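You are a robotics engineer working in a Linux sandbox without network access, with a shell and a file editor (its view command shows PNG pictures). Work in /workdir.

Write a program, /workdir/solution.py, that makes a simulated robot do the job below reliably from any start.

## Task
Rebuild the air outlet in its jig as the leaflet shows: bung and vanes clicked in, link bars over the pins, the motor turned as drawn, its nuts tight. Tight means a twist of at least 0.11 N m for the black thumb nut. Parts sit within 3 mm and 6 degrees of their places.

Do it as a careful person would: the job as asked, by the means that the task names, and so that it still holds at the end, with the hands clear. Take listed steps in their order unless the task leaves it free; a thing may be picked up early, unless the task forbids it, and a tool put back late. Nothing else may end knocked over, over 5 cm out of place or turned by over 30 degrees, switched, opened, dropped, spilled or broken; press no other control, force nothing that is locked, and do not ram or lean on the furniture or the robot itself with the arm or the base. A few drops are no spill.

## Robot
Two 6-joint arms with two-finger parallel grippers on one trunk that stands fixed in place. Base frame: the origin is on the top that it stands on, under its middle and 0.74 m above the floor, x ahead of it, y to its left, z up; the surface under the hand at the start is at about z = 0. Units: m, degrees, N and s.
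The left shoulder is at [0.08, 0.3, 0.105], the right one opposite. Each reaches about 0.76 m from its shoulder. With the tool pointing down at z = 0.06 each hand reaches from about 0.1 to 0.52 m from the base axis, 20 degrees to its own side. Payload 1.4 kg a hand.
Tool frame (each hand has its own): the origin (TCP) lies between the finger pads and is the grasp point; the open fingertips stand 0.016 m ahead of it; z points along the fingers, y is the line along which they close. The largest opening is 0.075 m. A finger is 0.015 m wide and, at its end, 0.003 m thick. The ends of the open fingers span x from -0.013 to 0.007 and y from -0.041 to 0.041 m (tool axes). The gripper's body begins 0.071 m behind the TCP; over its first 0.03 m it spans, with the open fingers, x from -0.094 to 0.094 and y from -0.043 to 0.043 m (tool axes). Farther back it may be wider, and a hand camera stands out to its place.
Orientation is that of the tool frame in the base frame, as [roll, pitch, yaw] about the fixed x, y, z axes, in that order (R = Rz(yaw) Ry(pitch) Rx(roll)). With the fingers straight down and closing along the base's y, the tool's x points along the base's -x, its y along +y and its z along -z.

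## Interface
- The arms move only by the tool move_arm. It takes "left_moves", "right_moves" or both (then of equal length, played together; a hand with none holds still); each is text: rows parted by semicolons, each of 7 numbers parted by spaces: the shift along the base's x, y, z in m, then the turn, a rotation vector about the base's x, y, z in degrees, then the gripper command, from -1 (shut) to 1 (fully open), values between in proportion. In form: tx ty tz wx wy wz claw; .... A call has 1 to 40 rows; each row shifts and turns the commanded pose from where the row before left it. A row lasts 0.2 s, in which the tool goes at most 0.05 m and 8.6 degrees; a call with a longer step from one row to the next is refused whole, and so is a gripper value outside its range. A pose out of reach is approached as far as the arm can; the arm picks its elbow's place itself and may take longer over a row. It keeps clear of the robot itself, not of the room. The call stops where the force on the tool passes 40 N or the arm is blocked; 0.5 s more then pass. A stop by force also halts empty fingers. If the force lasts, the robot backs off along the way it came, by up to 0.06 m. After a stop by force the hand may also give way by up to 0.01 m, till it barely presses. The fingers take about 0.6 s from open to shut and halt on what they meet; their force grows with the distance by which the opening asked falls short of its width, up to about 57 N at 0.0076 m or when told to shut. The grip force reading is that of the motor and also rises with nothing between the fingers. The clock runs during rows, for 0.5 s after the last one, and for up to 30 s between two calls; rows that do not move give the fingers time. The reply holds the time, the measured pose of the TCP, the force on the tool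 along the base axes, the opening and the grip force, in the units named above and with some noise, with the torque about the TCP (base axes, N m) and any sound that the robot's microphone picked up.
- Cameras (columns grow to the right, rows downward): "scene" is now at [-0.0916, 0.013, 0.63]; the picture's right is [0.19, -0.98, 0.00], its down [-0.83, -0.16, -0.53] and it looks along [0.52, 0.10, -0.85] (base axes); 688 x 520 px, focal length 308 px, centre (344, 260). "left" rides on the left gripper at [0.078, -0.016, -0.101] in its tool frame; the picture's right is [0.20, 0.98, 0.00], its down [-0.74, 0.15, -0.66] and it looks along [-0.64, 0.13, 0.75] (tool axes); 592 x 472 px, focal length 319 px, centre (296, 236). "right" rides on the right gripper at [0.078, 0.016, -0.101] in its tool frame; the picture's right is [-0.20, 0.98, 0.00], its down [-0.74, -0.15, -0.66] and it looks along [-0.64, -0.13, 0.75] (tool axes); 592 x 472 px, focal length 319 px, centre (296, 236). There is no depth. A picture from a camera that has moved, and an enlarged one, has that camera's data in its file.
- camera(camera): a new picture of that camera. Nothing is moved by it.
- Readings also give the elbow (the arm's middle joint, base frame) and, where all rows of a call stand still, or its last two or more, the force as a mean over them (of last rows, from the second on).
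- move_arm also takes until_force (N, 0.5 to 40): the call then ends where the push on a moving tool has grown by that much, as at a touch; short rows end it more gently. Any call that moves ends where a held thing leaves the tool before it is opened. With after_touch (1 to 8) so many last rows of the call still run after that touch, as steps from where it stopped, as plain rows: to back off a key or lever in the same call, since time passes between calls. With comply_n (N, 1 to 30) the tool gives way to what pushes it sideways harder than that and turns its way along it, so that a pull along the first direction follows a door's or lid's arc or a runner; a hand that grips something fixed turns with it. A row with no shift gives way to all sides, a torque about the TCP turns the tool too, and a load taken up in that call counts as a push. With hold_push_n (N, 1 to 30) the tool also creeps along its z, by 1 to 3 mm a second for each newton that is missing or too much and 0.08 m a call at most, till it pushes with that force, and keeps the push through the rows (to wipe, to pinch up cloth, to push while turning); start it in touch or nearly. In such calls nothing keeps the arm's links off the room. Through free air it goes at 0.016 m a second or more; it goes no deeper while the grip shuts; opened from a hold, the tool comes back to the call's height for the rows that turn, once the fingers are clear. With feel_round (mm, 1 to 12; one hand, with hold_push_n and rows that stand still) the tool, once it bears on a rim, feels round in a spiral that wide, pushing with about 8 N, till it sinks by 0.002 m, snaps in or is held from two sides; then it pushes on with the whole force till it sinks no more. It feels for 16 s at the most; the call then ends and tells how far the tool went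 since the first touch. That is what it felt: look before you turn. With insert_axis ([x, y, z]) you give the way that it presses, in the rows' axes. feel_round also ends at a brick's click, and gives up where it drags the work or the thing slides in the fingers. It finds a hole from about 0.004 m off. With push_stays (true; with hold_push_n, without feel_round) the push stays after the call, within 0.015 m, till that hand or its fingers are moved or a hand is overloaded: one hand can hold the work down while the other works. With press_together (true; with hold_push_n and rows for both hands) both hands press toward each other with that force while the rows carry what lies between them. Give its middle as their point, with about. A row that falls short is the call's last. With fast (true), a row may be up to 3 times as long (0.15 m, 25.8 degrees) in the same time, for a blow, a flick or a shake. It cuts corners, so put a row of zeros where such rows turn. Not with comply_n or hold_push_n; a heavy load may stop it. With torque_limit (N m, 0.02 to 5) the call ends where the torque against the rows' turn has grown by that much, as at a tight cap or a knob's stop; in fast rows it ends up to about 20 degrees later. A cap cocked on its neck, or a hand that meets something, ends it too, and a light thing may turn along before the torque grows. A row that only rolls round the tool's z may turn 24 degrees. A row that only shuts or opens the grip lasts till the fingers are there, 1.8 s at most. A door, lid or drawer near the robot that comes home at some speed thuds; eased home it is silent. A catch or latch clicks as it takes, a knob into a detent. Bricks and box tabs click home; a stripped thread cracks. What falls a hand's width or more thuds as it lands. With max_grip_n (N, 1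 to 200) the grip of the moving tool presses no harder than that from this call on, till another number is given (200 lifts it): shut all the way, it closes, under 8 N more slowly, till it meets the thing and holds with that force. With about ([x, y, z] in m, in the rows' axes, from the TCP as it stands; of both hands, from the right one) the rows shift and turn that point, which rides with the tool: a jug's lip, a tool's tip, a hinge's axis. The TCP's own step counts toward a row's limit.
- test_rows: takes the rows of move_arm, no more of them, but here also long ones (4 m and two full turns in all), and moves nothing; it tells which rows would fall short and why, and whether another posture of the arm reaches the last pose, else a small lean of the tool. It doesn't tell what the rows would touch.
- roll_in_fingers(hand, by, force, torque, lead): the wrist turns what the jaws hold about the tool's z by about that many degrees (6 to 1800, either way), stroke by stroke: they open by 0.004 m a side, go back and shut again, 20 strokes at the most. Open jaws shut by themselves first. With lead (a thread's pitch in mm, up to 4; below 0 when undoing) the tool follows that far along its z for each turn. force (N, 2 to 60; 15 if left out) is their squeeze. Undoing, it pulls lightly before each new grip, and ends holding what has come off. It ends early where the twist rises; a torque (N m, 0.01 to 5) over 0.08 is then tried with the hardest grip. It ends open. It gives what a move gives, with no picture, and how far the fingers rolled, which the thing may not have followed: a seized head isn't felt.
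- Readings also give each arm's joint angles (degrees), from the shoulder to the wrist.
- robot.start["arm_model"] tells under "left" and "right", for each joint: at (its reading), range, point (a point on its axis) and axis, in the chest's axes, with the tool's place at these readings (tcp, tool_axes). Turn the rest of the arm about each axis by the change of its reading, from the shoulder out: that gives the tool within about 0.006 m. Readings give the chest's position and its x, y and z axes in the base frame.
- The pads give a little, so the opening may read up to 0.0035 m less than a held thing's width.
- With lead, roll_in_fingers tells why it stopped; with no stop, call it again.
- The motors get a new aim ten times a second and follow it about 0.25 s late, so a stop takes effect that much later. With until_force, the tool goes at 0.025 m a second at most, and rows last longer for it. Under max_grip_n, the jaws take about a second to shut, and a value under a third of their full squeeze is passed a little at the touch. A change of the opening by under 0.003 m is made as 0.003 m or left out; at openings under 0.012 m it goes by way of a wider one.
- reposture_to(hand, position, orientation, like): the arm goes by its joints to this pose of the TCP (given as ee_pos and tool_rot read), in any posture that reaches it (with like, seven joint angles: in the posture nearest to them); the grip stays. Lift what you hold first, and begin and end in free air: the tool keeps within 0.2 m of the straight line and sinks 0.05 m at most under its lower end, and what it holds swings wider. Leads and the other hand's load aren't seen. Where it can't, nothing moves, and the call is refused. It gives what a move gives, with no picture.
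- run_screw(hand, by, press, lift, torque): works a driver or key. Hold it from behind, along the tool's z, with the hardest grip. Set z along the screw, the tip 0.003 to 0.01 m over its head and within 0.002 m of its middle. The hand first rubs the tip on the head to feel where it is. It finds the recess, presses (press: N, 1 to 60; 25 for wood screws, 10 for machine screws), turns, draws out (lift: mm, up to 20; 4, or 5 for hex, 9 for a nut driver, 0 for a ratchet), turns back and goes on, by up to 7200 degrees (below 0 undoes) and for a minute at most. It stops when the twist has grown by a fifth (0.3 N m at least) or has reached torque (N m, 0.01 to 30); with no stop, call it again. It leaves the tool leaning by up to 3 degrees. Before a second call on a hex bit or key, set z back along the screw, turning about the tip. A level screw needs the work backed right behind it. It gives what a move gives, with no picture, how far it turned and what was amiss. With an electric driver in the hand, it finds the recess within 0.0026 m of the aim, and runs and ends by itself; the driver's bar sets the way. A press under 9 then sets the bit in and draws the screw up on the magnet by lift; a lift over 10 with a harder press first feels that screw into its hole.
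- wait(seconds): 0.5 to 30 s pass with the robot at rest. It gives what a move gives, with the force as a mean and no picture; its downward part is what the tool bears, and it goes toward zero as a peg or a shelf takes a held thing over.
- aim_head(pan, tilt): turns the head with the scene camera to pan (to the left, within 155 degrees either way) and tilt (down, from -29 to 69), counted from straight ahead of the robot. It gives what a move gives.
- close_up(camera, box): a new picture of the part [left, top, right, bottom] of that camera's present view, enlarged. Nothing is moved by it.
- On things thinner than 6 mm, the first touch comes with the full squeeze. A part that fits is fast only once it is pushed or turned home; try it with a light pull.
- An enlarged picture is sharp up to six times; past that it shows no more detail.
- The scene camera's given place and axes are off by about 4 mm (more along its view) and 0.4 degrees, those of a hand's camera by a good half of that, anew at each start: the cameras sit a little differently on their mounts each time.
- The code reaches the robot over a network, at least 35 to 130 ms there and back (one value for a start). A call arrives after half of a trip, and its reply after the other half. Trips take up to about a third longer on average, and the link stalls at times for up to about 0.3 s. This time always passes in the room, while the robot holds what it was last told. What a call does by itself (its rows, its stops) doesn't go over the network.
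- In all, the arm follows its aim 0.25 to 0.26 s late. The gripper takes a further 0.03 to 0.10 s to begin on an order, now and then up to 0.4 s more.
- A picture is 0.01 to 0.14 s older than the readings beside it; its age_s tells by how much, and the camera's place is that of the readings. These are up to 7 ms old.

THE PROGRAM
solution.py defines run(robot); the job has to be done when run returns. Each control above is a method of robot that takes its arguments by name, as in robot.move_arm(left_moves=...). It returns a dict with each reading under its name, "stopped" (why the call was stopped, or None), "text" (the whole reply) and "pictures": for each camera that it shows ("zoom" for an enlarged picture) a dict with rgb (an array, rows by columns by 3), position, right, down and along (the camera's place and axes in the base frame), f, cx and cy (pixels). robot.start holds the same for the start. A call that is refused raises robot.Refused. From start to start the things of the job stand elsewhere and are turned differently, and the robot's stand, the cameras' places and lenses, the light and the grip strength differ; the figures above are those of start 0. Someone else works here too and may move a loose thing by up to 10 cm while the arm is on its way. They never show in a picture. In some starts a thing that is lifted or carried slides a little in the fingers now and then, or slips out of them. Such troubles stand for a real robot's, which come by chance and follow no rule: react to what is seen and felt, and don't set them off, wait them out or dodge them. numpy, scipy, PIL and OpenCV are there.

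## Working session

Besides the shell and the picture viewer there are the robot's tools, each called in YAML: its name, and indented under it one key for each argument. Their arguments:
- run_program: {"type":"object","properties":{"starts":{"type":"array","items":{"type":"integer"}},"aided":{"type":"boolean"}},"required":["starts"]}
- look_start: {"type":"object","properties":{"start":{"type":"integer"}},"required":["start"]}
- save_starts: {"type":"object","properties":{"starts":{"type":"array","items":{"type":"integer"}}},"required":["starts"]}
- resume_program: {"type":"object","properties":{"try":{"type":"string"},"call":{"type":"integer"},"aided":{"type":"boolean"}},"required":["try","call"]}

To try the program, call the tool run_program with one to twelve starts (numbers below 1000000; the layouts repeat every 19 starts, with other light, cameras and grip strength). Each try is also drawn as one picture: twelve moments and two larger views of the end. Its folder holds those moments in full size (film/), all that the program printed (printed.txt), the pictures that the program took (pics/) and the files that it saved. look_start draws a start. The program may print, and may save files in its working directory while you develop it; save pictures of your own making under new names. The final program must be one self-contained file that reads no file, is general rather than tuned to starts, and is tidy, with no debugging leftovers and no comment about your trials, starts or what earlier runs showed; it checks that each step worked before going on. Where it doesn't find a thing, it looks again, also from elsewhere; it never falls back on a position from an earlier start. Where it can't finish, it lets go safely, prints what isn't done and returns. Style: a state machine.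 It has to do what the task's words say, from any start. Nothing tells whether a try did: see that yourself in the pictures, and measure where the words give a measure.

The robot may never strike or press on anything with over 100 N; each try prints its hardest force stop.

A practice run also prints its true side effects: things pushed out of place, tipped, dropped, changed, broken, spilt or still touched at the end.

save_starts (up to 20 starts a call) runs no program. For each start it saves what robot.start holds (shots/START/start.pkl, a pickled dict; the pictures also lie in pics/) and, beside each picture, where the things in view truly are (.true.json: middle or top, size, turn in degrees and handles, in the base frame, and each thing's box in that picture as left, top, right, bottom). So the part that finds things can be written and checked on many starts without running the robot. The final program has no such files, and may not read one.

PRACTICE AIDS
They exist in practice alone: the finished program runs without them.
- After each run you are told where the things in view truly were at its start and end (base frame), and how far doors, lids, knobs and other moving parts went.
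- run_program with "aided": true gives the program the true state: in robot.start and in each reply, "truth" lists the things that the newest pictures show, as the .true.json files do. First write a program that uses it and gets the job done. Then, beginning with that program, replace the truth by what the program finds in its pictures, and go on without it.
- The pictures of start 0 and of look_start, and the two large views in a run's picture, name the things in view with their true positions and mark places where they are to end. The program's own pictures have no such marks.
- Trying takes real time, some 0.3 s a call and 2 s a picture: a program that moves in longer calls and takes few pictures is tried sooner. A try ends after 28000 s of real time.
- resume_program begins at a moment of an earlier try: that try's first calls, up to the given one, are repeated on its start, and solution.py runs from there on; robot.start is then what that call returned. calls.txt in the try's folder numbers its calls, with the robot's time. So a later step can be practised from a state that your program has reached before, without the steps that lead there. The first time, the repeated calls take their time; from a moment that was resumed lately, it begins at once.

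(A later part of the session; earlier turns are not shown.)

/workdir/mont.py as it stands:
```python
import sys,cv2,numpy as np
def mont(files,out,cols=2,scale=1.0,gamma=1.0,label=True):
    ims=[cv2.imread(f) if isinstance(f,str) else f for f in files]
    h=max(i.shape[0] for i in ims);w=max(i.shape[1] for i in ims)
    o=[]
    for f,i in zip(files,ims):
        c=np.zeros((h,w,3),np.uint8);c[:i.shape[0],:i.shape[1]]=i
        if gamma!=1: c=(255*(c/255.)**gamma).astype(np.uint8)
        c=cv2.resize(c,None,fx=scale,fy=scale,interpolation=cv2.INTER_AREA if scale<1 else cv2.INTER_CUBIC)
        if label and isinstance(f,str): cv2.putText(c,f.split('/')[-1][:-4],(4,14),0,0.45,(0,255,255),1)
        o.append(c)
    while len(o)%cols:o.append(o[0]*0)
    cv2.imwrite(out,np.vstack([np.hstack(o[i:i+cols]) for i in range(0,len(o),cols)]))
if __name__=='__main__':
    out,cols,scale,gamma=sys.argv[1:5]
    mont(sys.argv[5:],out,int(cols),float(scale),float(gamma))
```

run_program:
  starts: [81,82,83,84,85,86,87,88,89,90,91,92]

```text
start 81: the program ran to its end; ended at 1268 s after 545 calls; force stops 0; side effects: none; picture: runs/037_start81/film.png
truly, at the start (base frame, m): link bar middle [0.306, 0.484, 0.021], turned -71.0 degrees; link bar middle [0.353, 0.5, 0.021], turned -71.0 degrees; swing motor middle [0.456, -0.262, 0.011], turned 32.0 degrees; air vane middle [0.384, 0.352, 0.042], turned -72.0 degrees; air vane middle [0.396, 0.314, 0.042], turned -72.0 degrees; air vane middle [0.408, 0.275, 0.042], turned -72.0 degrees; air vane middle [0.42, 0.237, 0.042], turned -72.0 degrees; air vane middle [0.391, 0.043, 0.042], turned -83.0 degrees; air vane middle [0.396, 0.004, 0.042], turned -83.0 degrees; air vane middle [0.402,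 -0.036, 0.042], turned -83.0 degrees; air vane middle [0.407, -0.076, 0.042], turned -83.0 degrees; black thumb nut middle [0.157, 0.035, 0.009], turned -89.0 degrees; black thumb nut middle [0.095, -0.018, 0.009], turned -157.0 degrees; drain bung middle [0.463, -0.134, 0.013], turned 147.0 degrees; vane board middle [0.406, 0.296, 0.01], turned -72.0 degrees; motor board middle [0.293, -0.27, 0.01], turned -90.0 degrees
truly, at the end (base frame, m): link bar middle [0.286, 0.044, 0.065], turned 90.0 degrees; link bar middle [0.286, 0.213, 0.065], turned 90.0 degrees; swing motor middle [0.269, -0.077, 0.021], turned -90.0 degrees; air vane middle [0.264, 0.27, 0.044], turned -90.0 degrees; air vane middle [0.264, 0.232, 0.044], turned -90.0 degrees; air vane middle [0.264, 0.194, 0.044], turned -90.0 degrees; air vane middle [0.264, 0.156, 0.044], turned -90.0 degrees; air vane middle [0.264, 0.102, 0.044], turned -90.0 degrees; air vane middle [0.264, 0.064, 0.044], turned -90.0 degrees; air vane middle [0.264, 0.026, 0.044], turned -90.0 degrees; air vane middle [0.264, -0.012, 0.044], turned -90.0 degrees; black thumb nut middle [0.295, -0.073, 0.034], turned 124.0 degrees; black thumb nut middle [0.241, -0.073, 0.034], turned 157.0 degrees; drain bung middle [0.256, 0.308, 0.024], turned -56.0 degrees; motor board middle [0.293, -0.27, 0.01], turned -90.0 degrees; vane board middle [0.407, 0.294, 0.01], turned -72.0 degrees
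The outlet is rebuilt.

start 82: the program ran to its end; ended at 1230 s after 538 calls; force stops 0; side effects: none; picture: runs/037_start82/film.png
truly, at the start (base frame, m): link bar middle [0.323, 0.397, 0.021], turned -79.0 degrees; link bar middle [0.372, 0.406, 0.021], turned -79.0 degrees; swing motor middle [0.152, -0.381, 0.011], turned 113.0 degrees; air vane middle [0.42, 0.205, 0.042], turned -83.0 degrees; air vane middle [0.425, 0.165, 0.042], turned -83.0 degrees; air vane middle [0.43, 0.126, 0.042], turned -83.0 degrees; air vane middle [0.435, 0.086, 0.042], turned -83.0 degrees; air vane middle [0.447, -0.122, 0.042], turned -88.0 degrees; air vane middle [0.448, -0.162, 0.042], turned -88.0 degrees; air vane middle [0.449, -0.202, 0.042], turned -88.0 degrees; air vane middle [0.45, -0.242, 0.042], turned -88.0 degrees; black thumb nut middle [0.291, -0.435, 0.017], turned -101.0 degrees; black thumb nut middle [0.531, -0.398, 0.009], turned -64.0 degrees; drain bung middle [0.18, -0.197, 0.013], turned -155.0 degrees; motor board middle [0.343, -0.37, 0.01], turned -90.0 degrees; link board middle [0.347, 0.401, 0.009], turned -79.0 degrees
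truly, at the end (base frame, m): link bar middle [0.336, -0.055, 0.065], turned 90.0 degrees; link bar middle [0.336, 0.112, 0.065], turned 90.0 degrees; swing motor middle [0.318, -0.176, 0.021], turned -90.0 degrees; air vane middle [0.314, 0.17, 0.044], turned -90.0 degrees; air vane middle [0.314, 0.132, 0.044], turned -90.0 degrees; air vane middle [0.314, 0.094, 0.044], turned -90.0 degrees; air vane middle [0.314, 0.056, 0.044], turned -90.0 degrees; air vane middle [0.314, 0.002, 0.044], turned -90.0 degrees; air vane middle [0.314, -0.036, 0.044], turned -90.0 degrees; air vane middle [0.314, -0.074, 0.044], turned -90.0 degrees; air vane middle [0.314, -0.112, 0.044], turned -90.0 degrees; black thumb nut middle [0.291, -0.173, 0.034], turned 118.0 degrees; black thumb nut middle [0.345, -0.173, 0.034], turned -120.0 degrees; drain bung middle [0.306, 0.208, 0.024], turned -72.0 degrees; link board middle [0.347, 0.401, 0.009], turned -79.0 degrees; motor board middle [0.343, -0.37, 0.01], turned -90.0 degrees
vane 5, pick: the hand does not get round it
The outlet is rebuilt.

start 83: the program ran to its end; ended at 1274 s after 559 calls; force stops 0; side effects: none; picture: runs/037_start83/film.png
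truly, at the start (base frame, m): link bar middle [0.299, 0.346, 0.021], turned -93.0 degrees; link bar middle [0.349, 0.344, 0.021], turned -93.0 degrees; swing motor middle [0.129, -0.45, 0.011], turned -1.0 degrees; air vane middle [0.412, 0.22, 0.042], turned -79.0 degrees; air vane middle [0.419, 0.181, 0.042], turned -79.0 degrees; air vane middle [0.426, 0.141, 0.042], turned -79.0 degrees; air vane middle [0.434, 0.102, 0.042], turned -79.0 degrees; air vane middle [0.479, -0.035, 0.042], turned -105.0 degrees; air vane middle [0.469, -0.074, 0.042], turned -105.0 degrees; air vane middle [0.458, -0.112, 0.042], turned -105.0 degrees; air vane middle [0.448, -0.151, 0.042], turned -105.0 degrees; black thumb nut middle [0.469, -0.29, 0.009], turned -141.0 degrees; black thumb nut middle [0.267, -0.265, 0.009], turned -39.0 degrees; drain bung middle [0.505, -0.243, 0.013], turned -88.0 degrees; link board middle [0.324, 0.345, 0.009], turned -93.0 degrees; motor board middle [0.343, -0.37, 0.01], turned -90.0 degrees
truly, at the end (base frame, m): link bar middle [0.335, 0.112, 0.065], turned 90.0 degrees; link bar middle [0.335, -0.056, 0.065], turned 90.0 degrees; swing motor middle [0.318, -0.176, 0.021], turned -90.0 degrees; air vane middle [0.314, 0.17, 0.044], turned -90.0 degrees; air vane middle [0.314, 0.132, 0.044], turned -90.0 degrees; air vane middle [0.314, 0.094, 0.044], turned -90.0 degrees; air vane middle [0.314, 0.056, 0.044], turned -90.0 degrees; air vane middle [0.314, 0.002, 0.044], turned -90.0 degrees; air vane middle [0.314, -0.036, 0.044], turned -90.0 degrees; air vane middle [0.314, -0.074, 0.044], turned -90.0 degrees; air vane middle [0.314, -0.112, 0.044], turned -90.0 degrees; black thumb nut middle [0.291, -0.173, 0.034],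 turned 106.0 degrees; black thumb nut middle [0.345, -0.173, 0.034], turned -128.0 degrees; drain bung middle [0.306, 0.208, 0.024], turned 70.0 degrees; link board middle [0.324, 0.345, 0.009], turned -93.0 degrees; motor board middle [0.343, -0.37, 0.01], turned -90.0 degrees
motor, insert: stopped in row 37 (right hand): the held thing left the tool; the commanded pose is now the measured one
The outlet is rebuilt.

start 84: the program ran to its end; ended at 1393 s after 600 calls; force stops 0; side effects: none; picture: runs/037_start84/film.png
truly, at the start (base frame, m): link bar middle [0.23, 0.424, 0.021], turned -111.0 degrees; link bar middle [0.277, 0.406, 0.021], turned -111.0 degrees; swing motor middle [0.183, -0.276, 0.011], turned -40.0 degrees; air vane middle [0.484, 0.26, 0.042], turned -85.0 degrees; air vane middle [0.488, 0.22, 0.042], turned -85.0 degrees; air vane middle [0.491, 0.181, 0.042], turned -85.0 degrees; air vane middle [0.495, 0.141, 0.042], turned -85.0 degrees; air vane middle [0.44, -0.034, 0.042], turned -65.0 degrees; air vane middle [0.456, -0.071, 0.042], turned -65.0 degrees; air vane middle [0.473, -0.107, 0.042], turned -65.0 degrees; air vane middle [0.49, -0.143, 0.042], turned -65.0 degrees; black thumb nut middle [0.466, -0.294, 0.009], turned -172.0 degrees; black thumb nut middle [0.243, -0.395, 0.009], turned -148.0 degrees; drain bung middle [0.416, -0.217, 0.013], turned -50.0 degrees; motor board middle [0.343, -0.37, 0.01], turned -90.0 degrees; vane board middle [0.493, 0.201, 0.01], turned -85.0 degrees
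truly, at the end (base frame, m): link bar middle [0.335, 0.112, 0.065], turned 90.0 degrees; link bar middle [0.335, -0.056, 0.065], turned 90.0 degrees; swing motor middle [0.317, -0.177, 0.021], turned -90.0 degrees; air vane middle [0.314, 0.17, 0.044], turned -90.0 degrees; air vane middle [0.314, 0.132, 0.044], turned -90.0 degrees; air vane middle [0.314, 0.094, 0.044], turned -90.0 degrees; air vane middle [0.314, 0.056, 0.044], turned -90.0 degrees; air vane middle [0.314, 0.002, 0.044], turned -90.0 degrees; air vane middle [0.314, -0.036, 0.044], turned -90.0 degrees; air vane middle [0.314, -0.074, 0.044], turned -90.0 degrees; air vane middle [0.314, -0.112, 0.044], turned -90.0 degrees; black thumb nut middle [0.345, -0.173, 0.034], turned -159.0 degrees; black thumb nut middle [0.291, -0.173, 0.034], turned 100.0 degrees; drain bung middle [0.306, 0.208, 0.024], turned 95.0 degrees; motor board middle [0.343, -0.37, 0.01], turned -90.0 degrees; link board middle [0.254, 0.415, 0.009], turned -111.0 degrees
drain bung: it is not where it was
motor, pick: stopped in row 7 (right hand): the held thing left the tool; the commanded pose is now the measured one
The outlet is rebuilt.

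start 85: the program ran to its end; ended at 1266 s after 541 calls; force stops 0; side effects: none; picture: runs/037_start85/film.png
truly, at the start (base frame, m): link bar middle [0.342, 0.396, 0.021], turned -79.0 degrees; link bar middle [0.392, 0.406, 0.021], turned -79.0 degrees; swing motor middle [0.59, -0.401, 0.011], turned 32.0 degrees; air vane middle [0.43, 0.206, 0.042], turned -78.0 degrees; air vane middle [0.438, 0.167, 0.042], turned -78.0 degrees; air vane middle [0.446, 0.128, 0.042], turned -78.0 degrees; air vane middle [0.454, 0.089, 0.042], turned -78.0 degrees; air vane middle [0.412, -0.045, 0.042], turned -76.0 degrees; air vane middle [0.422, -0.083, 0.042], turned -76.0 degrees; air vane middle [0.432, -0.122, 0.042], turned -76.0 degrees; air vane middle [0.442, -0.161, 0.042], turned -76.0 degrees; black thumb nut middle [0.468, -0.276, 0.009], turned 58.0 degrees; black thumb nut middle [0.249, -0.31, 0.009], turned -93.0 degrees; drain bung middle [0.58, -0.258, 0.013], turned 73.0 degrees; motor board middle [0.343, -0.37, 0.01], turned -90.0 degrees; link board middle [0.367, 0.401, 0.009], turned -79.0 degrees
truly, at the end (base frame, m): link bar middle [0.336, -0.056, 0.065], turned 90.0 degrees; link bar middle [0.336, 0.112, 0.065], turned -90.0 degrees; swing motor middle [0.318, -0.176, 0.021], turned -90.0 degrees; air vane middle [0.314, 0.17, 0.044], turned -90.0 degrees; air vane middle [0.314, 0.132, 0.044], turned -90.0 degrees; air vane middle [0.314, 0.094, 0.044], turned -90.0 degrees; air vane middle [0.314, 0.056, 0.044], turned -90.0 degrees; air vane middle [0.314, 0.002, 0.044], turned -90.0 degrees; air vane middle [0.314, -0.036, 0.044], turned -90.0 degrees; air vane middle [0.314, -0.074, 0.044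], turned -90.0 degrees; air vane middle [0.314, -0.112, 0.044], turned -90.0 degrees; black thumb nut middle [0.345, -0.173, 0.034], turned -129.0 degrees; black thumb nut middle [0.291, -0.173, 0.034], turned 127.0 degrees; drain bung middle [0.306, 0.208, 0.024], turned 150.0 degrees; motor board middle [0.343, -0.37, 0.01], turned -90.0 degrees; link board middle [0.367, 0.401, 0.009], turned -79.0 degrees
The outlet is rebuilt.

start 86: the program ran to its end; ended at 1284 s after 564 calls; force stops 0; side effects: none; picture: runs/037_start86/film.png
truly, at the start (base frame, m): link bar middle [0.231, 0.437, 0.021], turned -118.0 degrees; swing motor middle [0.166, -0.253, 0.011], turned 0.0 degrees; air vane middle [0.424, 0.373, 0.042], turned -87.0 degrees; air vane middle [0.426, 0.333, 0.042], turned -87.0 degrees; air vane middle [0.428, 0.293, 0.042], turned -87.0 degrees; air vane middle [0.431, 0.253, 0.042], turned -87.0 degrees; air vane middle [0.454, 0.018, 0.042], turned -83.0 degrees; air vane middle [0.459, -0.022, 0.042], turned -83.0 degrees; air vane middle [0.463, -0.062, 0.042], turned -83.0 degrees; air vane middle [0.468, -0.101, 0.042], turned -83.0 degrees; black thumb nut middle [0.451, -0.284, 0.017], turned 102.0 degrees; black thumb nut middle [0.551, -0.093, 0.009], turned -78.0 degrees; motor board middle [0.396, -0.285, 0.01], turned -86.0 degrees; vane board middle [0.431, 0.313, 0.01], turned -87.0 degrees; outlet frame middle [0.318, 0.105, 0.022], turned -90.0 degrees; link board middle [0.209, 0.448, 0.009], turned -118.0 degrees
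truly, at the end (base frame, m): link bar middle [0.335, 0.045, 0.065], turned 90.0 degrees; link bar middle [0.336, 0.212, 0.065], turned 90.0 degrees; swing motor middle [0.317, -0.077, 0.021], turned -90.0 degrees; air vane middle [0.314, 0.27, 0.044], turned -90.0 degrees; air vane middle [0.314, 0.232, 0.044], turned -90.0 degrees; air vane middle [0.314, 0.194, 0.044], turned -90.0 degrees; air vane middle [0.314, 0.156, 0.044], turned -90.0 degrees; air vane middle [0.314, 0.102, 0.044], turned -90.0 degrees; air vane middle [0.314, 0.064, 0.044], turned -90.0 degrees; air vane middle [0.314, 0.026, 0.044], turned -90.0 degrees; air vane middle [0.314, -0.012, 0.044], turned -90.0 degrees; black thumb nut middle [0.291, -0.073, 0.034], turned 138.0 degrees; black thumb nut middle [0.345, -0.073, 0.034], turned -74.0 degrees; drain bung middle [0.306, 0.308, 0.024], turned 25.0 degrees; motor board middle [0.396, -0.285, 0.01], turned -86.0 degrees; vane board middle [0.432, 0.313, 0.01], turned -87.0 degrees
nut 2, plan: no hand can bring it to its place
The outlet is rebuilt.

start 87: the program ran to its end; ended at 1411 s after 638 calls; force stops 0; side effects: none; picture: runs/037_start87/film.png
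truly, at the start (base frame, m): link bar middle [0.234, 0.343, 0.021], turned -74.0 degrees; link bar middle [0.282, 0.357, 0.021], turned -74.0 degrees; swing motor middle [0.307, -0.333, 0.016], turned -39.0 degrees; air vane middle [0.372, 0.1, 0.042], turned -83.0 degrees; air vane middle [0.376, 0.061, 0.042], turned -83.0 degrees; air vane middle [0.381, 0.021, 0.042], turned -83.0 degrees; air vane middle [0.385, -0.019, 0.042], turned -83.0 degrees; air vane middle [0.397, -0.204, 0.042], turned -84.0 degrees; air vane middle [0.401, -0.244, 0.042], turned -84.0 degrees; air vane middle [0.405, -0.284, 0.042], turned -84.0 degrees; air vane middle [0.409, -0.323, 0.042], turned -84.0 degrees; black thumb nut middle [0.091, -0.428, 0.009], turned -4.0 degrees; black thumb nut middle [0.425, -0.549, 0.009], turned -36.0 degrees; drain bung middle [0.404, -0.462, 0.013], turned -21.0 degrees; vane board middle [0.407, -0.263, 0.01], turned -84.0 degrees; link board middle [0.258, 0.35, 0.009], turned -74.0 degrees
truly, at the end (base frame, m): link bar middle [0.285, -0.105, 0.065], turned -90.0 degrees; link bar middle [0.285, 0.063, 0.065], turned -90.0 degrees; swing motor middle [0.267, -0.227, 0.021], turned -90.0 degrees; air vane middle [0.264, 0.12, 0.044], turned -90.0 degrees; air vane middle [0.264, 0.082, 0.044], turned -90.0 degrees; air vane middle [0.264, 0.044, 0.044], turned -90.0 degrees; air vane middle [0.264, 0.006, 0.044], turned -90.0 degrees; air vane middle [0.264, -0.048, 0.044], turned -90.0 degrees; air vane middle [0.264, -0.086, 0.044], turned -90.0 degrees; air vane middle [0.264, -0.124, 0.044], turned -90.0 degrees; air vane middle [0.264, -0.162, 0.044], turned -90.0 degrees; black thumb nut middle [0.295, -0.223, 0.034],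 turned -128.0 degrees; black thumb nut middle [0.241, -0.223, 0.034], turned -164.0 degrees; drain bung middle [0.256, 0.158, 0.024], turned 61.0 degrees; link board middle [0.258, 0.35, 0.009], turned -74.0 degrees; motor board middle [0.293, -0.421, 0.01], turned -90.0 degrees
nut 1, press: it stands 4 mm over its seat and 3 mm beside it
The outlet is rebuilt.

start 88: the program ran to its end; ended at 1331 s after 589 calls; force stops 0; side effects: none; picture: runs/037_start88/film.png
truly, at the start (base frame, m): link bar middle [0.425, 0.285, 0.021], turned -92.0 degrees; link bar middle [0.475, 0.283, 0.021], turned -92.0 degrees; air vane middle [0.439, 0.122, 0.042], turned -85.0 degrees; air vane middle [0.443, 0.082, 0.042], turned -85.0 degrees; air vane middle [0.446, 0.042, 0.042], turned -85.0 degrees; air vane middle [0.45, 0.002, 0.042], turned -85.0 degrees; air vane middle [0.408, -0.183, 0.042], turned -79.0 degrees; air vane middle [0.416, -0.223, 0.042], turned -79.0 degrees; air vane middle [0.424, -0.262, 0.042], turned -79.0 degrees; air vane middle [0.431, -0.301, 0.042], turned -79.0 degrees; black thumb nut middle [0.204, -0.027, 0.009], turned 156.0 degrees; black thumb nut middle [0.52, -0.494, 0.009], turned 166.0 degrees; drain bung middle [0.106, -0.171, 0.013], turned 163.0 degrees; link board middle [0.45, 0.284, 0.009], turned -92.0 degrees; vane board middle [0.424, -0.242, 0.01], turned -79.0 degrees; motor board middle [0.343, -0.47, 0.01], turned -90.0 degrees
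truly, at the end (base frame, m): link bar middle [0.335, -0.156, 0.065], turned 90.0 degrees; link bar middle [0.335, 0.013, 0.065], turned 90.0 degrees; swing motor middle [0.317, -0.277, 0.021], turned -90.0 degrees; air vane middle [0.314, 0.07, 0.044], turned -90.0 degrees; air vane middle [0.314, 0.032, 0.044], turned -90.0 degrees; air vane middle [0.314, -0.006, 0.044], turned -90.0 degrees; air vane middle [0.314, -0.044, 0.044], turned -89.0 degrees; air vane middle [0.314, -0.098, 0.044], turned -90.0 degrees; air vane middle [0.314, -0.136, 0.044], turned -90.0 degrees; air vane middle [0.314, -0.174, 0.044], turned -90.0 degrees; air vane middle [0.314, -0.212, 0.044], turned -90.0 degrees; black thumb nut middle [0.345, -0.273, 0.034], turned -170.0 degrees; black thumb nut middle [0.291, -0.273, 0.037], turned 47.0 degrees; drain bung middle [0.306, 0.108, 0.024], turned -73.0 degrees; vane board middle [0.424, -0.241, 0.01], turned -79.0 degrees; link board middle [0.45, 0.284, 0.009], turned -92.0 degrees
The outlet is rebuilt.

start 89: the program ran to its end; ended at 1268 s after 566 calls; force stops 0; side effects: none; picture: runs/037_start89/film.png
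truly, at the start (base frame, m): link bar middle [0.297, 0.283, 0.021], turned -91.0 degrees; link bar middle [0.347, 0.281, 0.021], turned -91.0 degrees; swing motor middle [0.558, -0.482, 0.011], turned 140.0 degrees; air vane middle [0.458, 0.184, 0.042], turned -100.0 degrees; air vane middle [0.451, 0.145, 0.042], turned -100.0 degrees; air vane middle [0.444, 0.105, 0.042], turned -100.0 degrees; air vane middle [0.437, 0.066, 0.042], turned -100.0 degrees; air vane middle [0.432, -0.135, 0.042], turned -75.0 degrees; air vane middle [0.443, -0.173, 0.042], turned -75.0 degrees; air vane middle [0.453, -0.212, 0.042], turned -75.0 degrees; air vane middle [0.464, -0.25, 0.042], turned -75.0 degrees; black thumb nut middle [0.242, -0.465, 0.009], turned -52.0 degrees; black thumb nut middle [0.237, -0.366, 0.009], turned -115.0 degrees; drain bung middle [0.333, -0.462, 0.021], turned -133.0 degrees; link board middle [0.322, 0.282, 0.009], turned -91.0 degrees; vane board middle [0.452, -0.191, 0.01], turned -75.0 degrees
truly, at the end (base frame, m): link bar middle [0.335, 0.014, 0.065], turned -90.0 degrees; link bar middle [0.335, -0.156, 0.065], turned 90.0 degrees; swing motor middle [0.318, -0.276, 0.021], turned -90.0 degrees; air vane middle [0.314, 0.07, 0.044], turned -90.0 degrees; air vane middle [0.314, 0.032, 0.044], turned -90.0 degrees; air vane middle [0.314, -0.006, 0.044], turned -90.0 degrees; air vane middle [0.314, -0.044, 0.044], turned -90.0 degrees; air vane middle [0.314, -0.098, 0.044], turned -91.0 degrees; air vane middle [0.314, -0.136, 0.044], turned -90.0 degrees; air vane middle [0.314, -0.174, 0.044], turned -90.0 degrees; air vane middle [0.314, -0.212, 0.044], turned -90.0 degrees; black thumb nut middle [0.291, -0.273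, 0.034], turned 173.0 degrees; black thumb nut middle [0.345, -0.273, 0.034], turned -165.0 degrees; drain bung middle [0.306, 0.108, 0.024], turned 51.0 degrees; link board middle [0.322, 0.282, 0.009], turned -91.0 degrees; vane board middle [0.453, -0.191, 0.01], turned -75.0 degrees
nut 2, pick: stopped in row 7 (right hand): the arm was blocked; the commanded pose is now the measured one
The outlet is rebuilt.

start 90: the program ran to its end; ended at 1161 s after 519 calls; force stops 0; side effects: none; picture: runs/037_start90/film.png
truly, at the start (base frame, m): link bar middle [0.38, 0.409, 0.021], turned -61.0 degrees; link bar middle [0.424, 0.433, 0.021], turned -61.0 degrees; swing motor middle [0.273, -0.403, 0.019], turned -100.0 degrees; air vane middle [0.436, 0.167, 0.042], turned -80.0 degrees; air vane middle [0.443, 0.127, 0.042], turned -80.0 degrees; air vane middle [0.451, 0.088, 0.042], turned -80.0 degrees; air vane middle [0.458, 0.048, 0.042], turned -80.0 degrees; air vane middle [0.459, -0.111, 0.042], turned -106.0 degrees; air vane middle [0.448, -0.149, 0.042], turned -106.0 degrees; air vane middle [0.436, -0.188, 0.042], turned -106.0 degrees; air vane middle [0.425, -0.226, 0.042], turned -106.0 degrees; black thumb nut middle [0.332, -0.39, 0.009], turned 49.0 degrees; black thumb nut middle [0.493, -0.362, 0.009], turned -39.0 degrees; link board middle [0.402, 0.421, 0.009], turned -61.0 degrees; vane board middle [0.446, -0.17, 0.01], turned -106.0 degrees; motor board middle [0.229, -0.335, 0.01], turned -81.0 degrees
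truly, at the end (base frame, m): link bar middle [0.335, -0.056, 0.065], turned 90.0 degrees; link bar middle [0.335, 0.112, 0.065], turned -90.0 degrees; swing motor middle [0.318, -0.176, 0.021], turned -90.0 degrees; air vane middle [0.314, 0.17, 0.044], turned -90.0 degrees; air vane middle [0.314, 0.132, 0.044], turned -90.0 degrees; air vane middle [0.314, 0.094, 0.044], turned -90.0 degrees; air vane middle [0.314, 0.056, 0.044], turned -90.0 degrees; air vane middle [0.314, 0.002, 0.044], turned -90.0 degrees; air vane middle [0.314, -0.036, 0.044], turned -90.0 degrees; air vane middle [0.314, -0.074, 0.044], turned -90.0 degrees; air vane middle [0.314, -0.112, 0.044], turned -90.0 degrees; black thumb nut middle [0.291, -0.173, 0.034], turned 128.0 degrees; black thumb nut middle [0.345, -0.173, 0.034], turned -115.0 degrees; drain bung middle [0.306, 0.208, 0.024], turned -74.0 degrees; motor board middle [0.229, -0.335, 0.01], turned -81.0 degrees; link board middle [0.402, 0.421, 0.009], turned -61.0 degrees
drain bung: it is not where it was
The outlet is rebuilt.

start 91: the program ran to its end; ended at 1194 s after 506 calls; force stops 0; side effects: none; picture: runs/037_start91/film.png
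truly, at the start (base frame, m): link bar middle [0.203, 0.423, 0.021], turned -98.0 degrees; link bar middle [0.253, 0.416, 0.021], turned -98.0 degrees; swing motor middle [0.192, -0.314, 0.011], turned -72.0 degrees; air vane middle [0.431, 0.275, 0.042], turned -88.0 degrees; air vane middle [0.432, 0.235, 0.042], turned -88.0 degrees; air vane middle [0.433, 0.195, 0.042], turned -88.0 degrees; air vane middle [0.434, 0.156, 0.042], turned -88.0 degrees; air vane middle [0.421, -0.123, 0.042], turned -98.0 degrees; air vane middle [0.416, -0.162, 0.042], turned -98.0 degrees; air vane middle [0.411, -0.202, 0.042], turned -98.0 degrees; air vane middle [0.405, -0.242, 0.042], turned -98.0 degrees; black thumb nut middle [0.521, -0.243, 0.009], turned 44.0 degrees; black thumb nut middle [0.293, -0.506, 0.009], turned -10.0 degrees; drain bung middle [0.14, -0.118, 0.013], turned -109.0 degrees; vane board middle [0.436, 0.216, 0.01], turned -88.0 degrees; motor board middle [0.343, -0.37, 0.01], turned -90.0 degrees
truly, at the end (base frame, m): link bar middle [0.335, 0.112, 0.065], turned 90.0 degrees; link bar middle [0.335, -0.056, 0.065], turned 90.0 degrees; swing motor middle [0.318, -0.176, 0.021], turned -90.0 degrees; air vane middle [0.314, 0.17, 0.044], turned -90.0 degrees; air vane middle [0.314, 0.132, 0.044], turned -90.0 degrees; air vane middle [0.314, 0.094, 0.044], turned -90.0 degrees; air vane middle [0.314, 0.056, 0.044], turned -90.0 degrees; air vane middle [0.314, 0.002, 0.044], turned -90.0 degrees; air vane middle [0.314, -0.036, 0.044], turned -90.0 degrees; air vane middle [0.314, -0.074, 0.044], turned -90.0 degrees; air vane middle [0.314, -0.112, 0.044], turned -90.0 degrees; black thumb nut middle [0.345, -0.173, 0.034], turned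 -135.0 degrees; black thumb nut middle [0.291, -0.173, 0.034], turned 125.0 degrees; drain bung middle [0.306, 0.208, 0.024], turned -33.0 degrees; motor board middle [0.343, -0.37, 0.01], turned -90.0 degrees; link board middle [0.228, 0.42, 0.009], turned -98.0 degrees
The outlet is rebuilt.

start 92: the program ran to its end; ended at 1213 s after 542 calls; force stops 0; side effects: none; picture: runs/037_start92/film.png
truly, at the start (base frame, m): link bar middle [0.279, 0.404, 0.021], turned -79.0 degrees; link bar middle [0.328, 0.413, 0.021], turned -79.0 degrees; swing motor middle [0.536, -0.194, 0.011], turned 58.0 degrees; air vane middle [0.368, 0.259, 0.042], turned -87.0 degrees; air vane middle [0.37, 0.219, 0.042], turned -87.0 degrees; air vane middle [0.372, 0.179, 0.042], turned -87.0 degrees; air vane middle [0.375, 0.139, 0.042], turned -87.0 degrees; air vane middle [0.376, -0.123, 0.042], turned -84.0 degrees; air vane middle [0.38, -0.162, 0.042], turned -84.0 degrees; air vane middle [0.384, -0.202, 0.042], turned -84.0 degrees; air vane middle [0.388, -0.242, 0.042], turned -84.0 degrees; black thumb nut middle [0.345, -0.332, 0.009], turned -19.0 degrees; black thumb nut middle [0.445, -0.464, 0.009], turned -22.0 degrees; drain bung middle [0.195, -0.346, 0.021], turned 72.0 degrees; vane board middle [0.375, 0.2, 0.01], turned -87.0 degrees; vane board middle [0.386, -0.182, 0.01], turned -84.0 degrees
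truly, at the end (base frame, m): link bar middle [0.286, -0.055, 0.065], turned 90.0 degrees; link bar middle [0.285, 0.113, 0.065], turned 90.0 degrees; swing motor middle [0.268, -0.177, 0.021], turned -90.0 degrees; air vane middle [0.264, 0.17, 0.044], turned -90.0 degrees; air vane middle [0.264, 0.132, 0.044], turned -90.0 degrees; air vane middle [0.264, 0.094, 0.044], turned -90.0 degrees; air vane middle [0.264, 0.056, 0.044], turned -90.0 degrees; air vane middle [0.264, 0.002, 0.044], turned -90.0 degrees; air vane middle [0.264, -0.036, 0.044], turned -90.0 degrees; air vane middle [0.264, -0.074, 0.044], turned -90.0 degrees; air vane middle [0.264, -0.112, 0.044], turned -90.0 degrees; black thumb nut middle [0.295, -0.173, 0.034], turned -128.0 degrees; black thumb nut middle [0.241, -0.173, 0.034], turned -138.0 degrees; drain bung middle [0.256, 0.208, 0.024], turned -127.0 degrees; motor board middle [0.208, -0.338, 0.01], turned -118.0 degrees; link board middle [0.303, 0.409, 0.009], turned -79.0 degrees
The outlet is rebuilt.
```

```bash
cd /workdir; ls runs/037_start88; tail -75 runs/037_start88/calls.txt | awk '{printf "%s %s %s | ", $1,$2,$4} END{print ""}'; ls runs/037_start88/pics | tail -30
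```

```text
calls.txt
film
film.png
pics
printed.txt
solution.py
515 1143.2 move_arm | 516 1143.3 close_up | 517 1146.4 move_arm | 518 1147.8 move_arm | 519 1149.9 move_arm | 520 1151.9 move_arm | 521 1160.9 move_arm | 522 1163.1 move_arm | 523 1164.1 move_arm | 524 1164.2 close_up | 525 1166.3 move_arm | 526 1166.5 close_up | 527 1168.6 move_arm | 528 1169.8 move_arm | 529 1171.8 move_arm | 530 1181.3 move_arm | 531 1181.5 close_up | 532 1183.5 move_arm | 533 1183.6 close_up | 534 1185.7 move_arm | 535 1187.6 move_arm | 536 1189.6 move_arm | 537 1191.0 move_arm | 538 1192.5 move_arm | 539 1193.9 move_arm | 540 1195.1 move_arm | 541 1197.2 move_arm | 542 1197.3 close_up | 543 1207.0 move_arm | 544 1208.9 move_arm | 545 1210.1 move_arm | 546 1210.2 camera | 547 1212.1 move_arm | 548 1213.9 move_arm | 549 1215.8 move_arm | 550 1223.0 move_arm | 551 1224.2 move_arm | 552 1230.2 move_arm | 553 1232.0 move_arm | 554 1238.5 move_arm | 555 1239.7 move_arm | 556 1245.7 move_arm | 557 1247.5 move_arm | 558 1253.8 move_arm | 559 1254.7 reposture_to | 560 1256.0 move_arm | 561 1260.7 move_arm | 562 1262.5 move_arm | 563 1265.7 move_arm | 564 1267.0 move_arm | 565 1269.6 move_arm | 566 1271.4 move_arm | 567 1280.3 move_arm | 568 1281.5 move_arm | 569 1287.7 move_arm | 570 1289.6 move_arm | 571 1296.2 move_arm | 572 1297.0 reposture_to | 573 1298.2 move_arm | 574 1302.9 move_arm | 575 1304.5 move_arm | 576 1307.7 move_arm | 577 1309.0 move_arm | 578 1311.6 move_arm | 579 1313.8 move_arm | 580 1315.8 move_arm | 581 1316.6 reposture_to | 582 1317.9 move_arm | 583 1319.9 move_arm | 584 1320.0 camera | 585 1320.2 close_up | 586 1322.5 move_arm | 587 1328.0 move_arm | 588 1328.8 reposture_to | 589 1330.7 move_arm | 
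491_zoom.json
491_zoom.png
495_right.json
495_right.png
559_right.json
559_right.png
560_zoom.json
560_zoom.png
563_zoom.json
563_zoom.png
565_zoom.json
565_zoom.png
571_zoom.json
571_zoom.png
579_zoom.json
579_zoom.png
581_zoom.json
581_zoom.png
586_zoom.json
586_zoom.png
588_zoom.json
588_zoom.png
598_zoom.json
598_zoom.png
602_right.json
602_right.png
642_right.json
642_right.png
643_zoom.json
643_zoom.png
```

View /workdir/runs/037_start88/film.png

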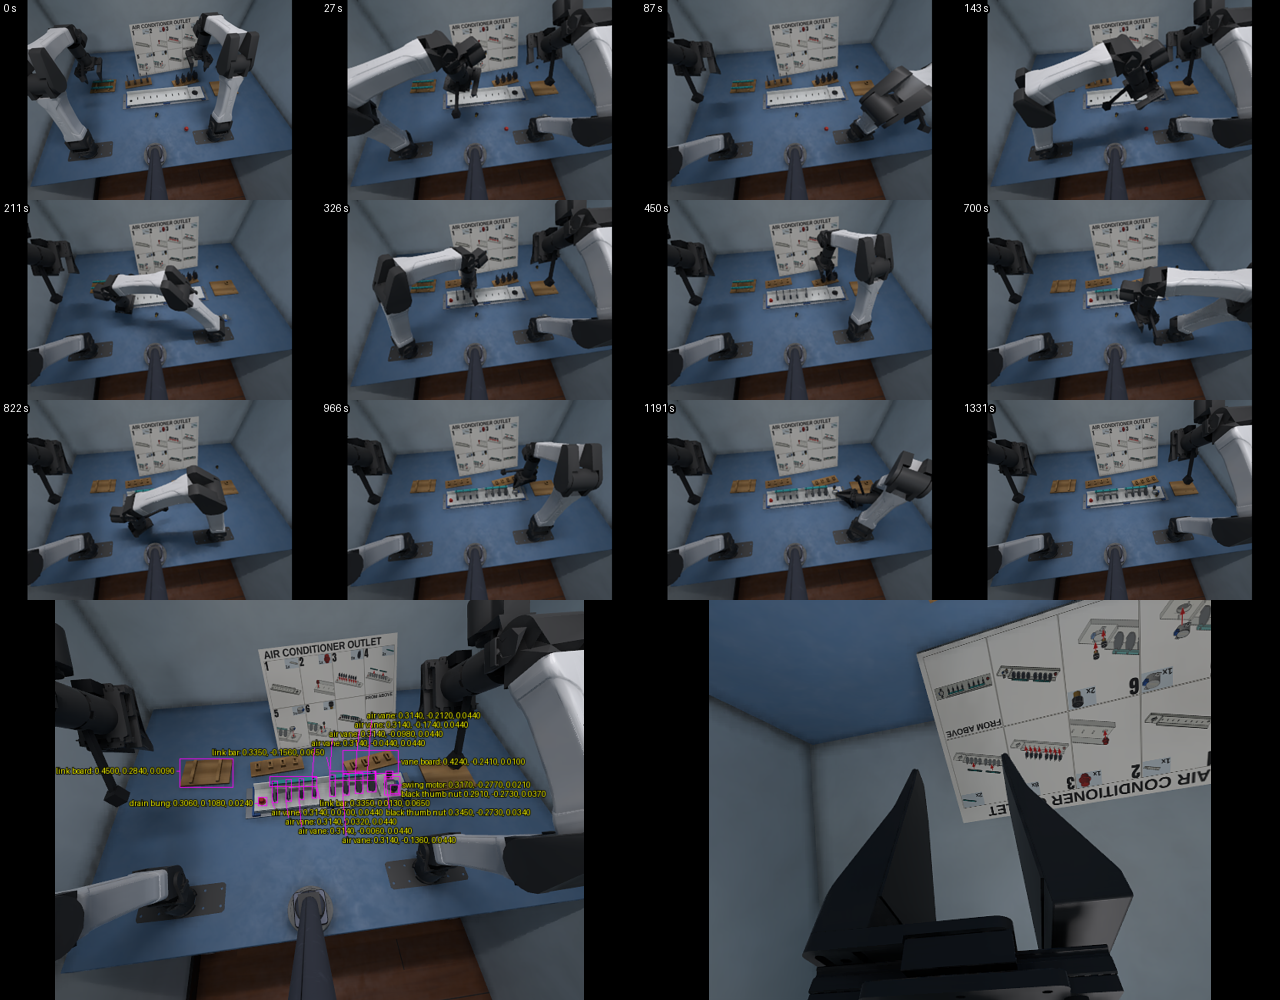

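```bash
cd /workdir && python3 mont.py tmp/m.png 3 0.9 0.6 runs/037_start88/pics/{588_zoom,598_zoom,602_right,642_right,643_zoom,560_zoom}.png; for r in 036_start69 031_start50; do echo == $r; grep -E "swing|nut . (reach_nut|check_nut)|!!" runs/$r/log.txt | sed -n '/reach_nut/,$p' | cut -c1-150 | awk '/swing 90>/||/reach_nut|check_nut|!!/' | cut -c1-140; done
```

```text
== 036_start69
 473 nut 1 reach_nut t876 real1147 right F[-1.6  3.8  0.1] gap 36.3
 481       swing 90>-90 at -90 M [6. 2. 4.] off [ 1.1 -1.2  1.1] F[1.7 0.4 2. ] gap 16.7
 485       swing 90>-90 at -89 M [3. 0. 8.] off [ 1.  -2.1  0.8] F[ 2.6 -1.   3.4] gap 16.7
 489       swing 90>-90 at -89 M [ 3. -2.  6.] off [ 1.5 -2.4 -1. ] F[ 2.5 -0.3  2.8] gap 16.7
 493       swing 90>-90 at -90 M [2. 7. 7.] off [ 1.1 -2.4 -1.8] F[ 2.4 -1.2  0.6] gap 16.7
 497       swing 90>-90 at -90 M [5. 4. 8.] off [ 1.  -2.9  0.2] F[ 2.  -0.6  3. ] gap 16.4
 501       swing 90>-90 at -89 M [  1. -10.   0.] off [ 0.9 -2.2  0.3] F[ 2.2 -1.2  2.2] gap 16.4
 505       swing 90>-90 at -90 M [5. 0. 9.] off [ 1.2 -3.3  0.1] F[ 2.4 -1.7  2.4] gap 16.4
 509       swing 90>-90 at -90 M [ -1. -12.  10.] off [ 1.1 -2.7 -0.7] F[1.4 0.2 2.8] gap 16.4
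 513       swing 90>-90 at -89 M [  4. -12.   2.] off [ 1.5 -1.9 -0.3] F[ 2.5 -0.4  2. ] gap 16.4
 517       swing 90>-90 at -89 M [  1. -18.   5.] off [ 1.2 -2.6  0.5] F[1.1 0.5 2.4] gap 16.4
 521       swing 90>-90 at -89 M [15.  3.  5.] off [ 1.2 -2.   0.7] F[ 1.4 -1.4  2.3] gap 16.4
 525       swing 90>-90 at -89 M [  3. -24.  13.] off [ 1.3 -1.9 -0.4] F[ 2.7 -1.1  1.6] gap 16.4
 529    !! None stopped in row 8 (right hand): the torque grew by the amount asked; the commanded pose is now the measured one
 530       swing 90>-90 at 52 M [-6. -3.  1.] off [ 0.2  0.8 -0.7] F[-0.6 -0.4 -0.2] gap 16.4
 534    !! None stopped in row 4 (right hand): the torque grew by the amount asked; the commanded pose is now the measured one
 535       swing 90>45 at 82 M [ -1. -22.   1.] off [-0.2  1.5 -2.3] F[-0.5 -0.5  0.4] gap 16.4
 536 nut 1 check_nut t1101 real1408 right F[-0.4 -0.3  0.1] gap 41.5
 575 nut 2 reach_nut t1190 real1494 right F[ 0.2  4.  -0.8] gap 36.3
 583       swing 90>-90 at -90 M [  9. -16.   7.] off [ 0.4 -1.5 -0.5] F[ 2.5 -0.3  0.9] gap 16.7
 587       swing 90>-90 at -89 M [  7. -12.   7.] off [ 0.7 -2.2  0.5] F[ 3.3 -0.7  1.8] gap 16.4
 591       swing 90>-90 at -89 M [  1. -25.   6.] off [ 0.6 -2.6  0.7] F[ 2.  -0.1  1.8] gap 16.4
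 595       swing 90>-90 at -89 M [ 12. -25.   6.] off [ 0.6 -1.7  0.1] F[ 2.6 -1.1  1.8] gap 16.4
 599       swing 90>-90 at -90 M [ 13. -19.   4.] off [ 0.6 -1.5  0. ] F[ 2.4 -1.3  2.5] gap 16.4
 603       swing 90>-90 at -90 M [  0. -24.   7.] off [ 0.3 -1.9  0.4] F[ 2.7 -0.4  1.8] gap 16.4
 607       swing 90>-90 at -90 M [ -2. -15.   4.] off [ 0.3 -1.4 -0.1] F[3.4 0.4 3.3] gap 16.4
 611       swing 90>-90 at -90 M [10.  6.  7.] off [-0.1 -0.8 -0.5] F[3.1 0.2 0.9] gap 16.4
 615       swing 90>-90 at -90 M [ -5. -10.   2.] off [ 0.2 -1.5 -0. ] F[3.6 0.1 1.9] gap 16.4
 619       swing 90>-90 at -89 M [  1. -27.   7.] off [ 0.2 -1.4  0.1] F[ 1.4 -0.3 -0.9] gap 16.4
 623       swing 90>-90 at -90 M [ 6. -1.  5.] off [ 0.5 -0.9  0.5] F[4.  0.4 1.2] gap 16.4
 627       swing 90>-90 at -89 M [  4. -23.   9.] off [ 0.6 -1.3  0. ] F[ 3.  -0.3  2. ] gap 16.4
 631       swing 90>-90 at -88 M [ 1. -1. 24.] off [-0.4  1.7  0.3] F[3.6 1.8 2.1] gap 16.4
 635       swing 90>45 at 47 M [ 0.  2. 29.] off [ 1.7  0.8 -0.5] F[-3.7 -0.1 -3.4] gap 16.7
 636 nut 2 check_nut t1433 real1801 right F[-2.8  0.2 -1.9] gap 41.8
== 031_start50
 426 nut 1 reach_nut t789 real886 right F[-1.3  1.8 -1.5] gap 36.5
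 434       swing 90>-90 at -89 M [0. 4. 6.] off [0.2 0.7 0.5] F[3.  0.6 2.1] gap 16.7
 438       swing 90>-90 at -89 M [-5.  3.  7.] off [ 0.8  1.3 -0.4] F[1.4 1.7 3.3] gap 16.7
 442       swing 90>-90 at -89 M [-2. -3.  5.] off [ 0.7  1.2 -0.9] F[3.1 0.9 1.6] gap 16.7
 446       swing 90>-90 at -89 M [ 3. -6.  6.] off [ 0.8  1.1 -0.7] F[ 3.3 -0.1  0.8] gap 16.7
 450       swing 90>-90 at -89 M [  0. -15.   4.] off [ 1.   0.7 -0.2] F[3.1 0.2 0.5] gap 16.7
 454       swing 90>-90 at -89 M [ 2. -5.  4.] off [0.4 1.5 0.2] F[1.7 0.5 3. ] gap 16.7
 458       swing 90>-90 at -89 M [3. 4. 7.] off [ 0.8  0.8 -0. ] F[3.9 0.6 1.7] gap 16.7
 462       swing 90>-90 at -88 M [ -4. -11.   5.] off [ 0.6  0.3 -0.6] F[1.8 1.3 2.1] gap 16.7
 466       swing 90>-90 at -88 M [  4. -19.   5.] off [ 0.5  1.3 -1.3] F[ 2.1 -0.1  1.6] gap 16.7
 470       swing 90>-90 at -89 M [ 1. -5.  6.] off [ 0.5  0.8 -1.5] F[2.9 0.5 1.2] gap 16.9
 474       swing 90>-90 at -89 M [ -2. -18.   6.] off [1.  0.2 0.4] F[ 2.3 -0.3  2.7] gap 16.9
 478       swing 90>-90 at -89 M [  8. -14.   7.] off [ 0.5  0.6 -0.1] F[2.  0.  2.6] gap 16.9
 482    !! None stopped in row 11 (right hand): the torque grew by the amount asked; the commanded pose is now the measured one
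 483       swing 90>-90 at 34 M [-13. -14.   5.] off [-0.   0.3 -0. ] F[ 0.2 -0.2 -0.9] gap 16.5
 487    !! None stopped in row 4 (right hand): the torque grew by the amount asked; the commanded pose is now the measured one
 488       swing 90>45 at 80 M [-10. -22.   6.] off [ 1.2  1.3 -2.6] F[-1.4  0.3  0.9] gap 16.5
 489 nut 1 check_nut t1029 real1211 right F[ 0.3 -0.2  0.7] gap 41.6
 530 nut 2 reach_nut t1112 real1318 right F[-0.1  4.5  0.3] gap 36.5
 538       swing 90>-90 at -90 M [  1. -12.   2.] off [-0.2  0.4 -1.1] F[ 2.2 -0.5  2.2] gap 16.7
 542       swing 90>-90 at -89 M [-9. -8.  5.] off [-1.3  0.3 -2.6] F[3.3 2.1 0.2] gap 16.5
 546       swing 90>-90 at -90 M [ 0. -7. 10.] off [-0.6 -0.3 -1.2] F[2.7 1.1 0.5] gap 16.5
 550       swing 90>-90 at -90 M [-3.  0.  5.] off [-1.3 -1.  -1.4] F[3.2 0.4 0.2] gap 16.5
 554       swing 90>-90 at -90 M [  5. -21.   5.] off [-1.3 -0.3 -0.2] F[ 2.6 -1.   1.9] gap 16.5
 558       swing 90>-90 at -90 M [1. 1. 4.] off [-1.2 -0.3 -0.6] F[3.5 0.1 1.1] gap 16.3
 562       swing 90>-90 at -90 M [  6. -13.   6.] off [-1.5 -0.6 -0.9] F[1.6 0.4 1.5] gap 16.3
 566       swing 90>-90 at -89 M [ -1. -27.   4.] off [-0.9 -0.5 -0.7] F[2.5 0.8 0.8] gap 16.3
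 570       swing 90>-90 at -90 M [ -5. -23.   4.] off [-0.8 -0.9 -0.4] F[2.4 0.6 1.6] gap 16.5
 574       swing 90>-90 at -89 M [ -2. -24.   4.] off [-1.  -0.3  0.1] F[1.8 1.5 2.4] gap 16.3
 578       swing 90>-90 at -89 M [ -3. -15.   7.] off [-0.9 -0.  -1.7] F[3.2 0.5 1.1] gap 16.3
 582       swing 90>-90 at -90 M [ 9. -3.  8.] off [-0.8 -1.6 -0.4] F[ 3.5 -0.7  0.3] gap 16.3
 586       swing 90>-90 at -88 M [ 6. -8. 20.] off [-1.8  1.7 -0.3] F[3.5 0.4 1. ] gap 16.5
 590       swing 90>45 at 48 M [ 1.  7. 38.] off [ 0.6 -0.5  0.1] F[-3.2 -1.5  0.2] gap 16.7
 594       swing 90>45 at 47 M [ 2. -3. 37.] off [-0.1 -0.4 -1.2] F[-4.1  0.5  0.4] gap 16.7
 595 nut 2 check_nut t1370 real1669 right F[-2.3 -0.1 -1.4] gap 41.6
```

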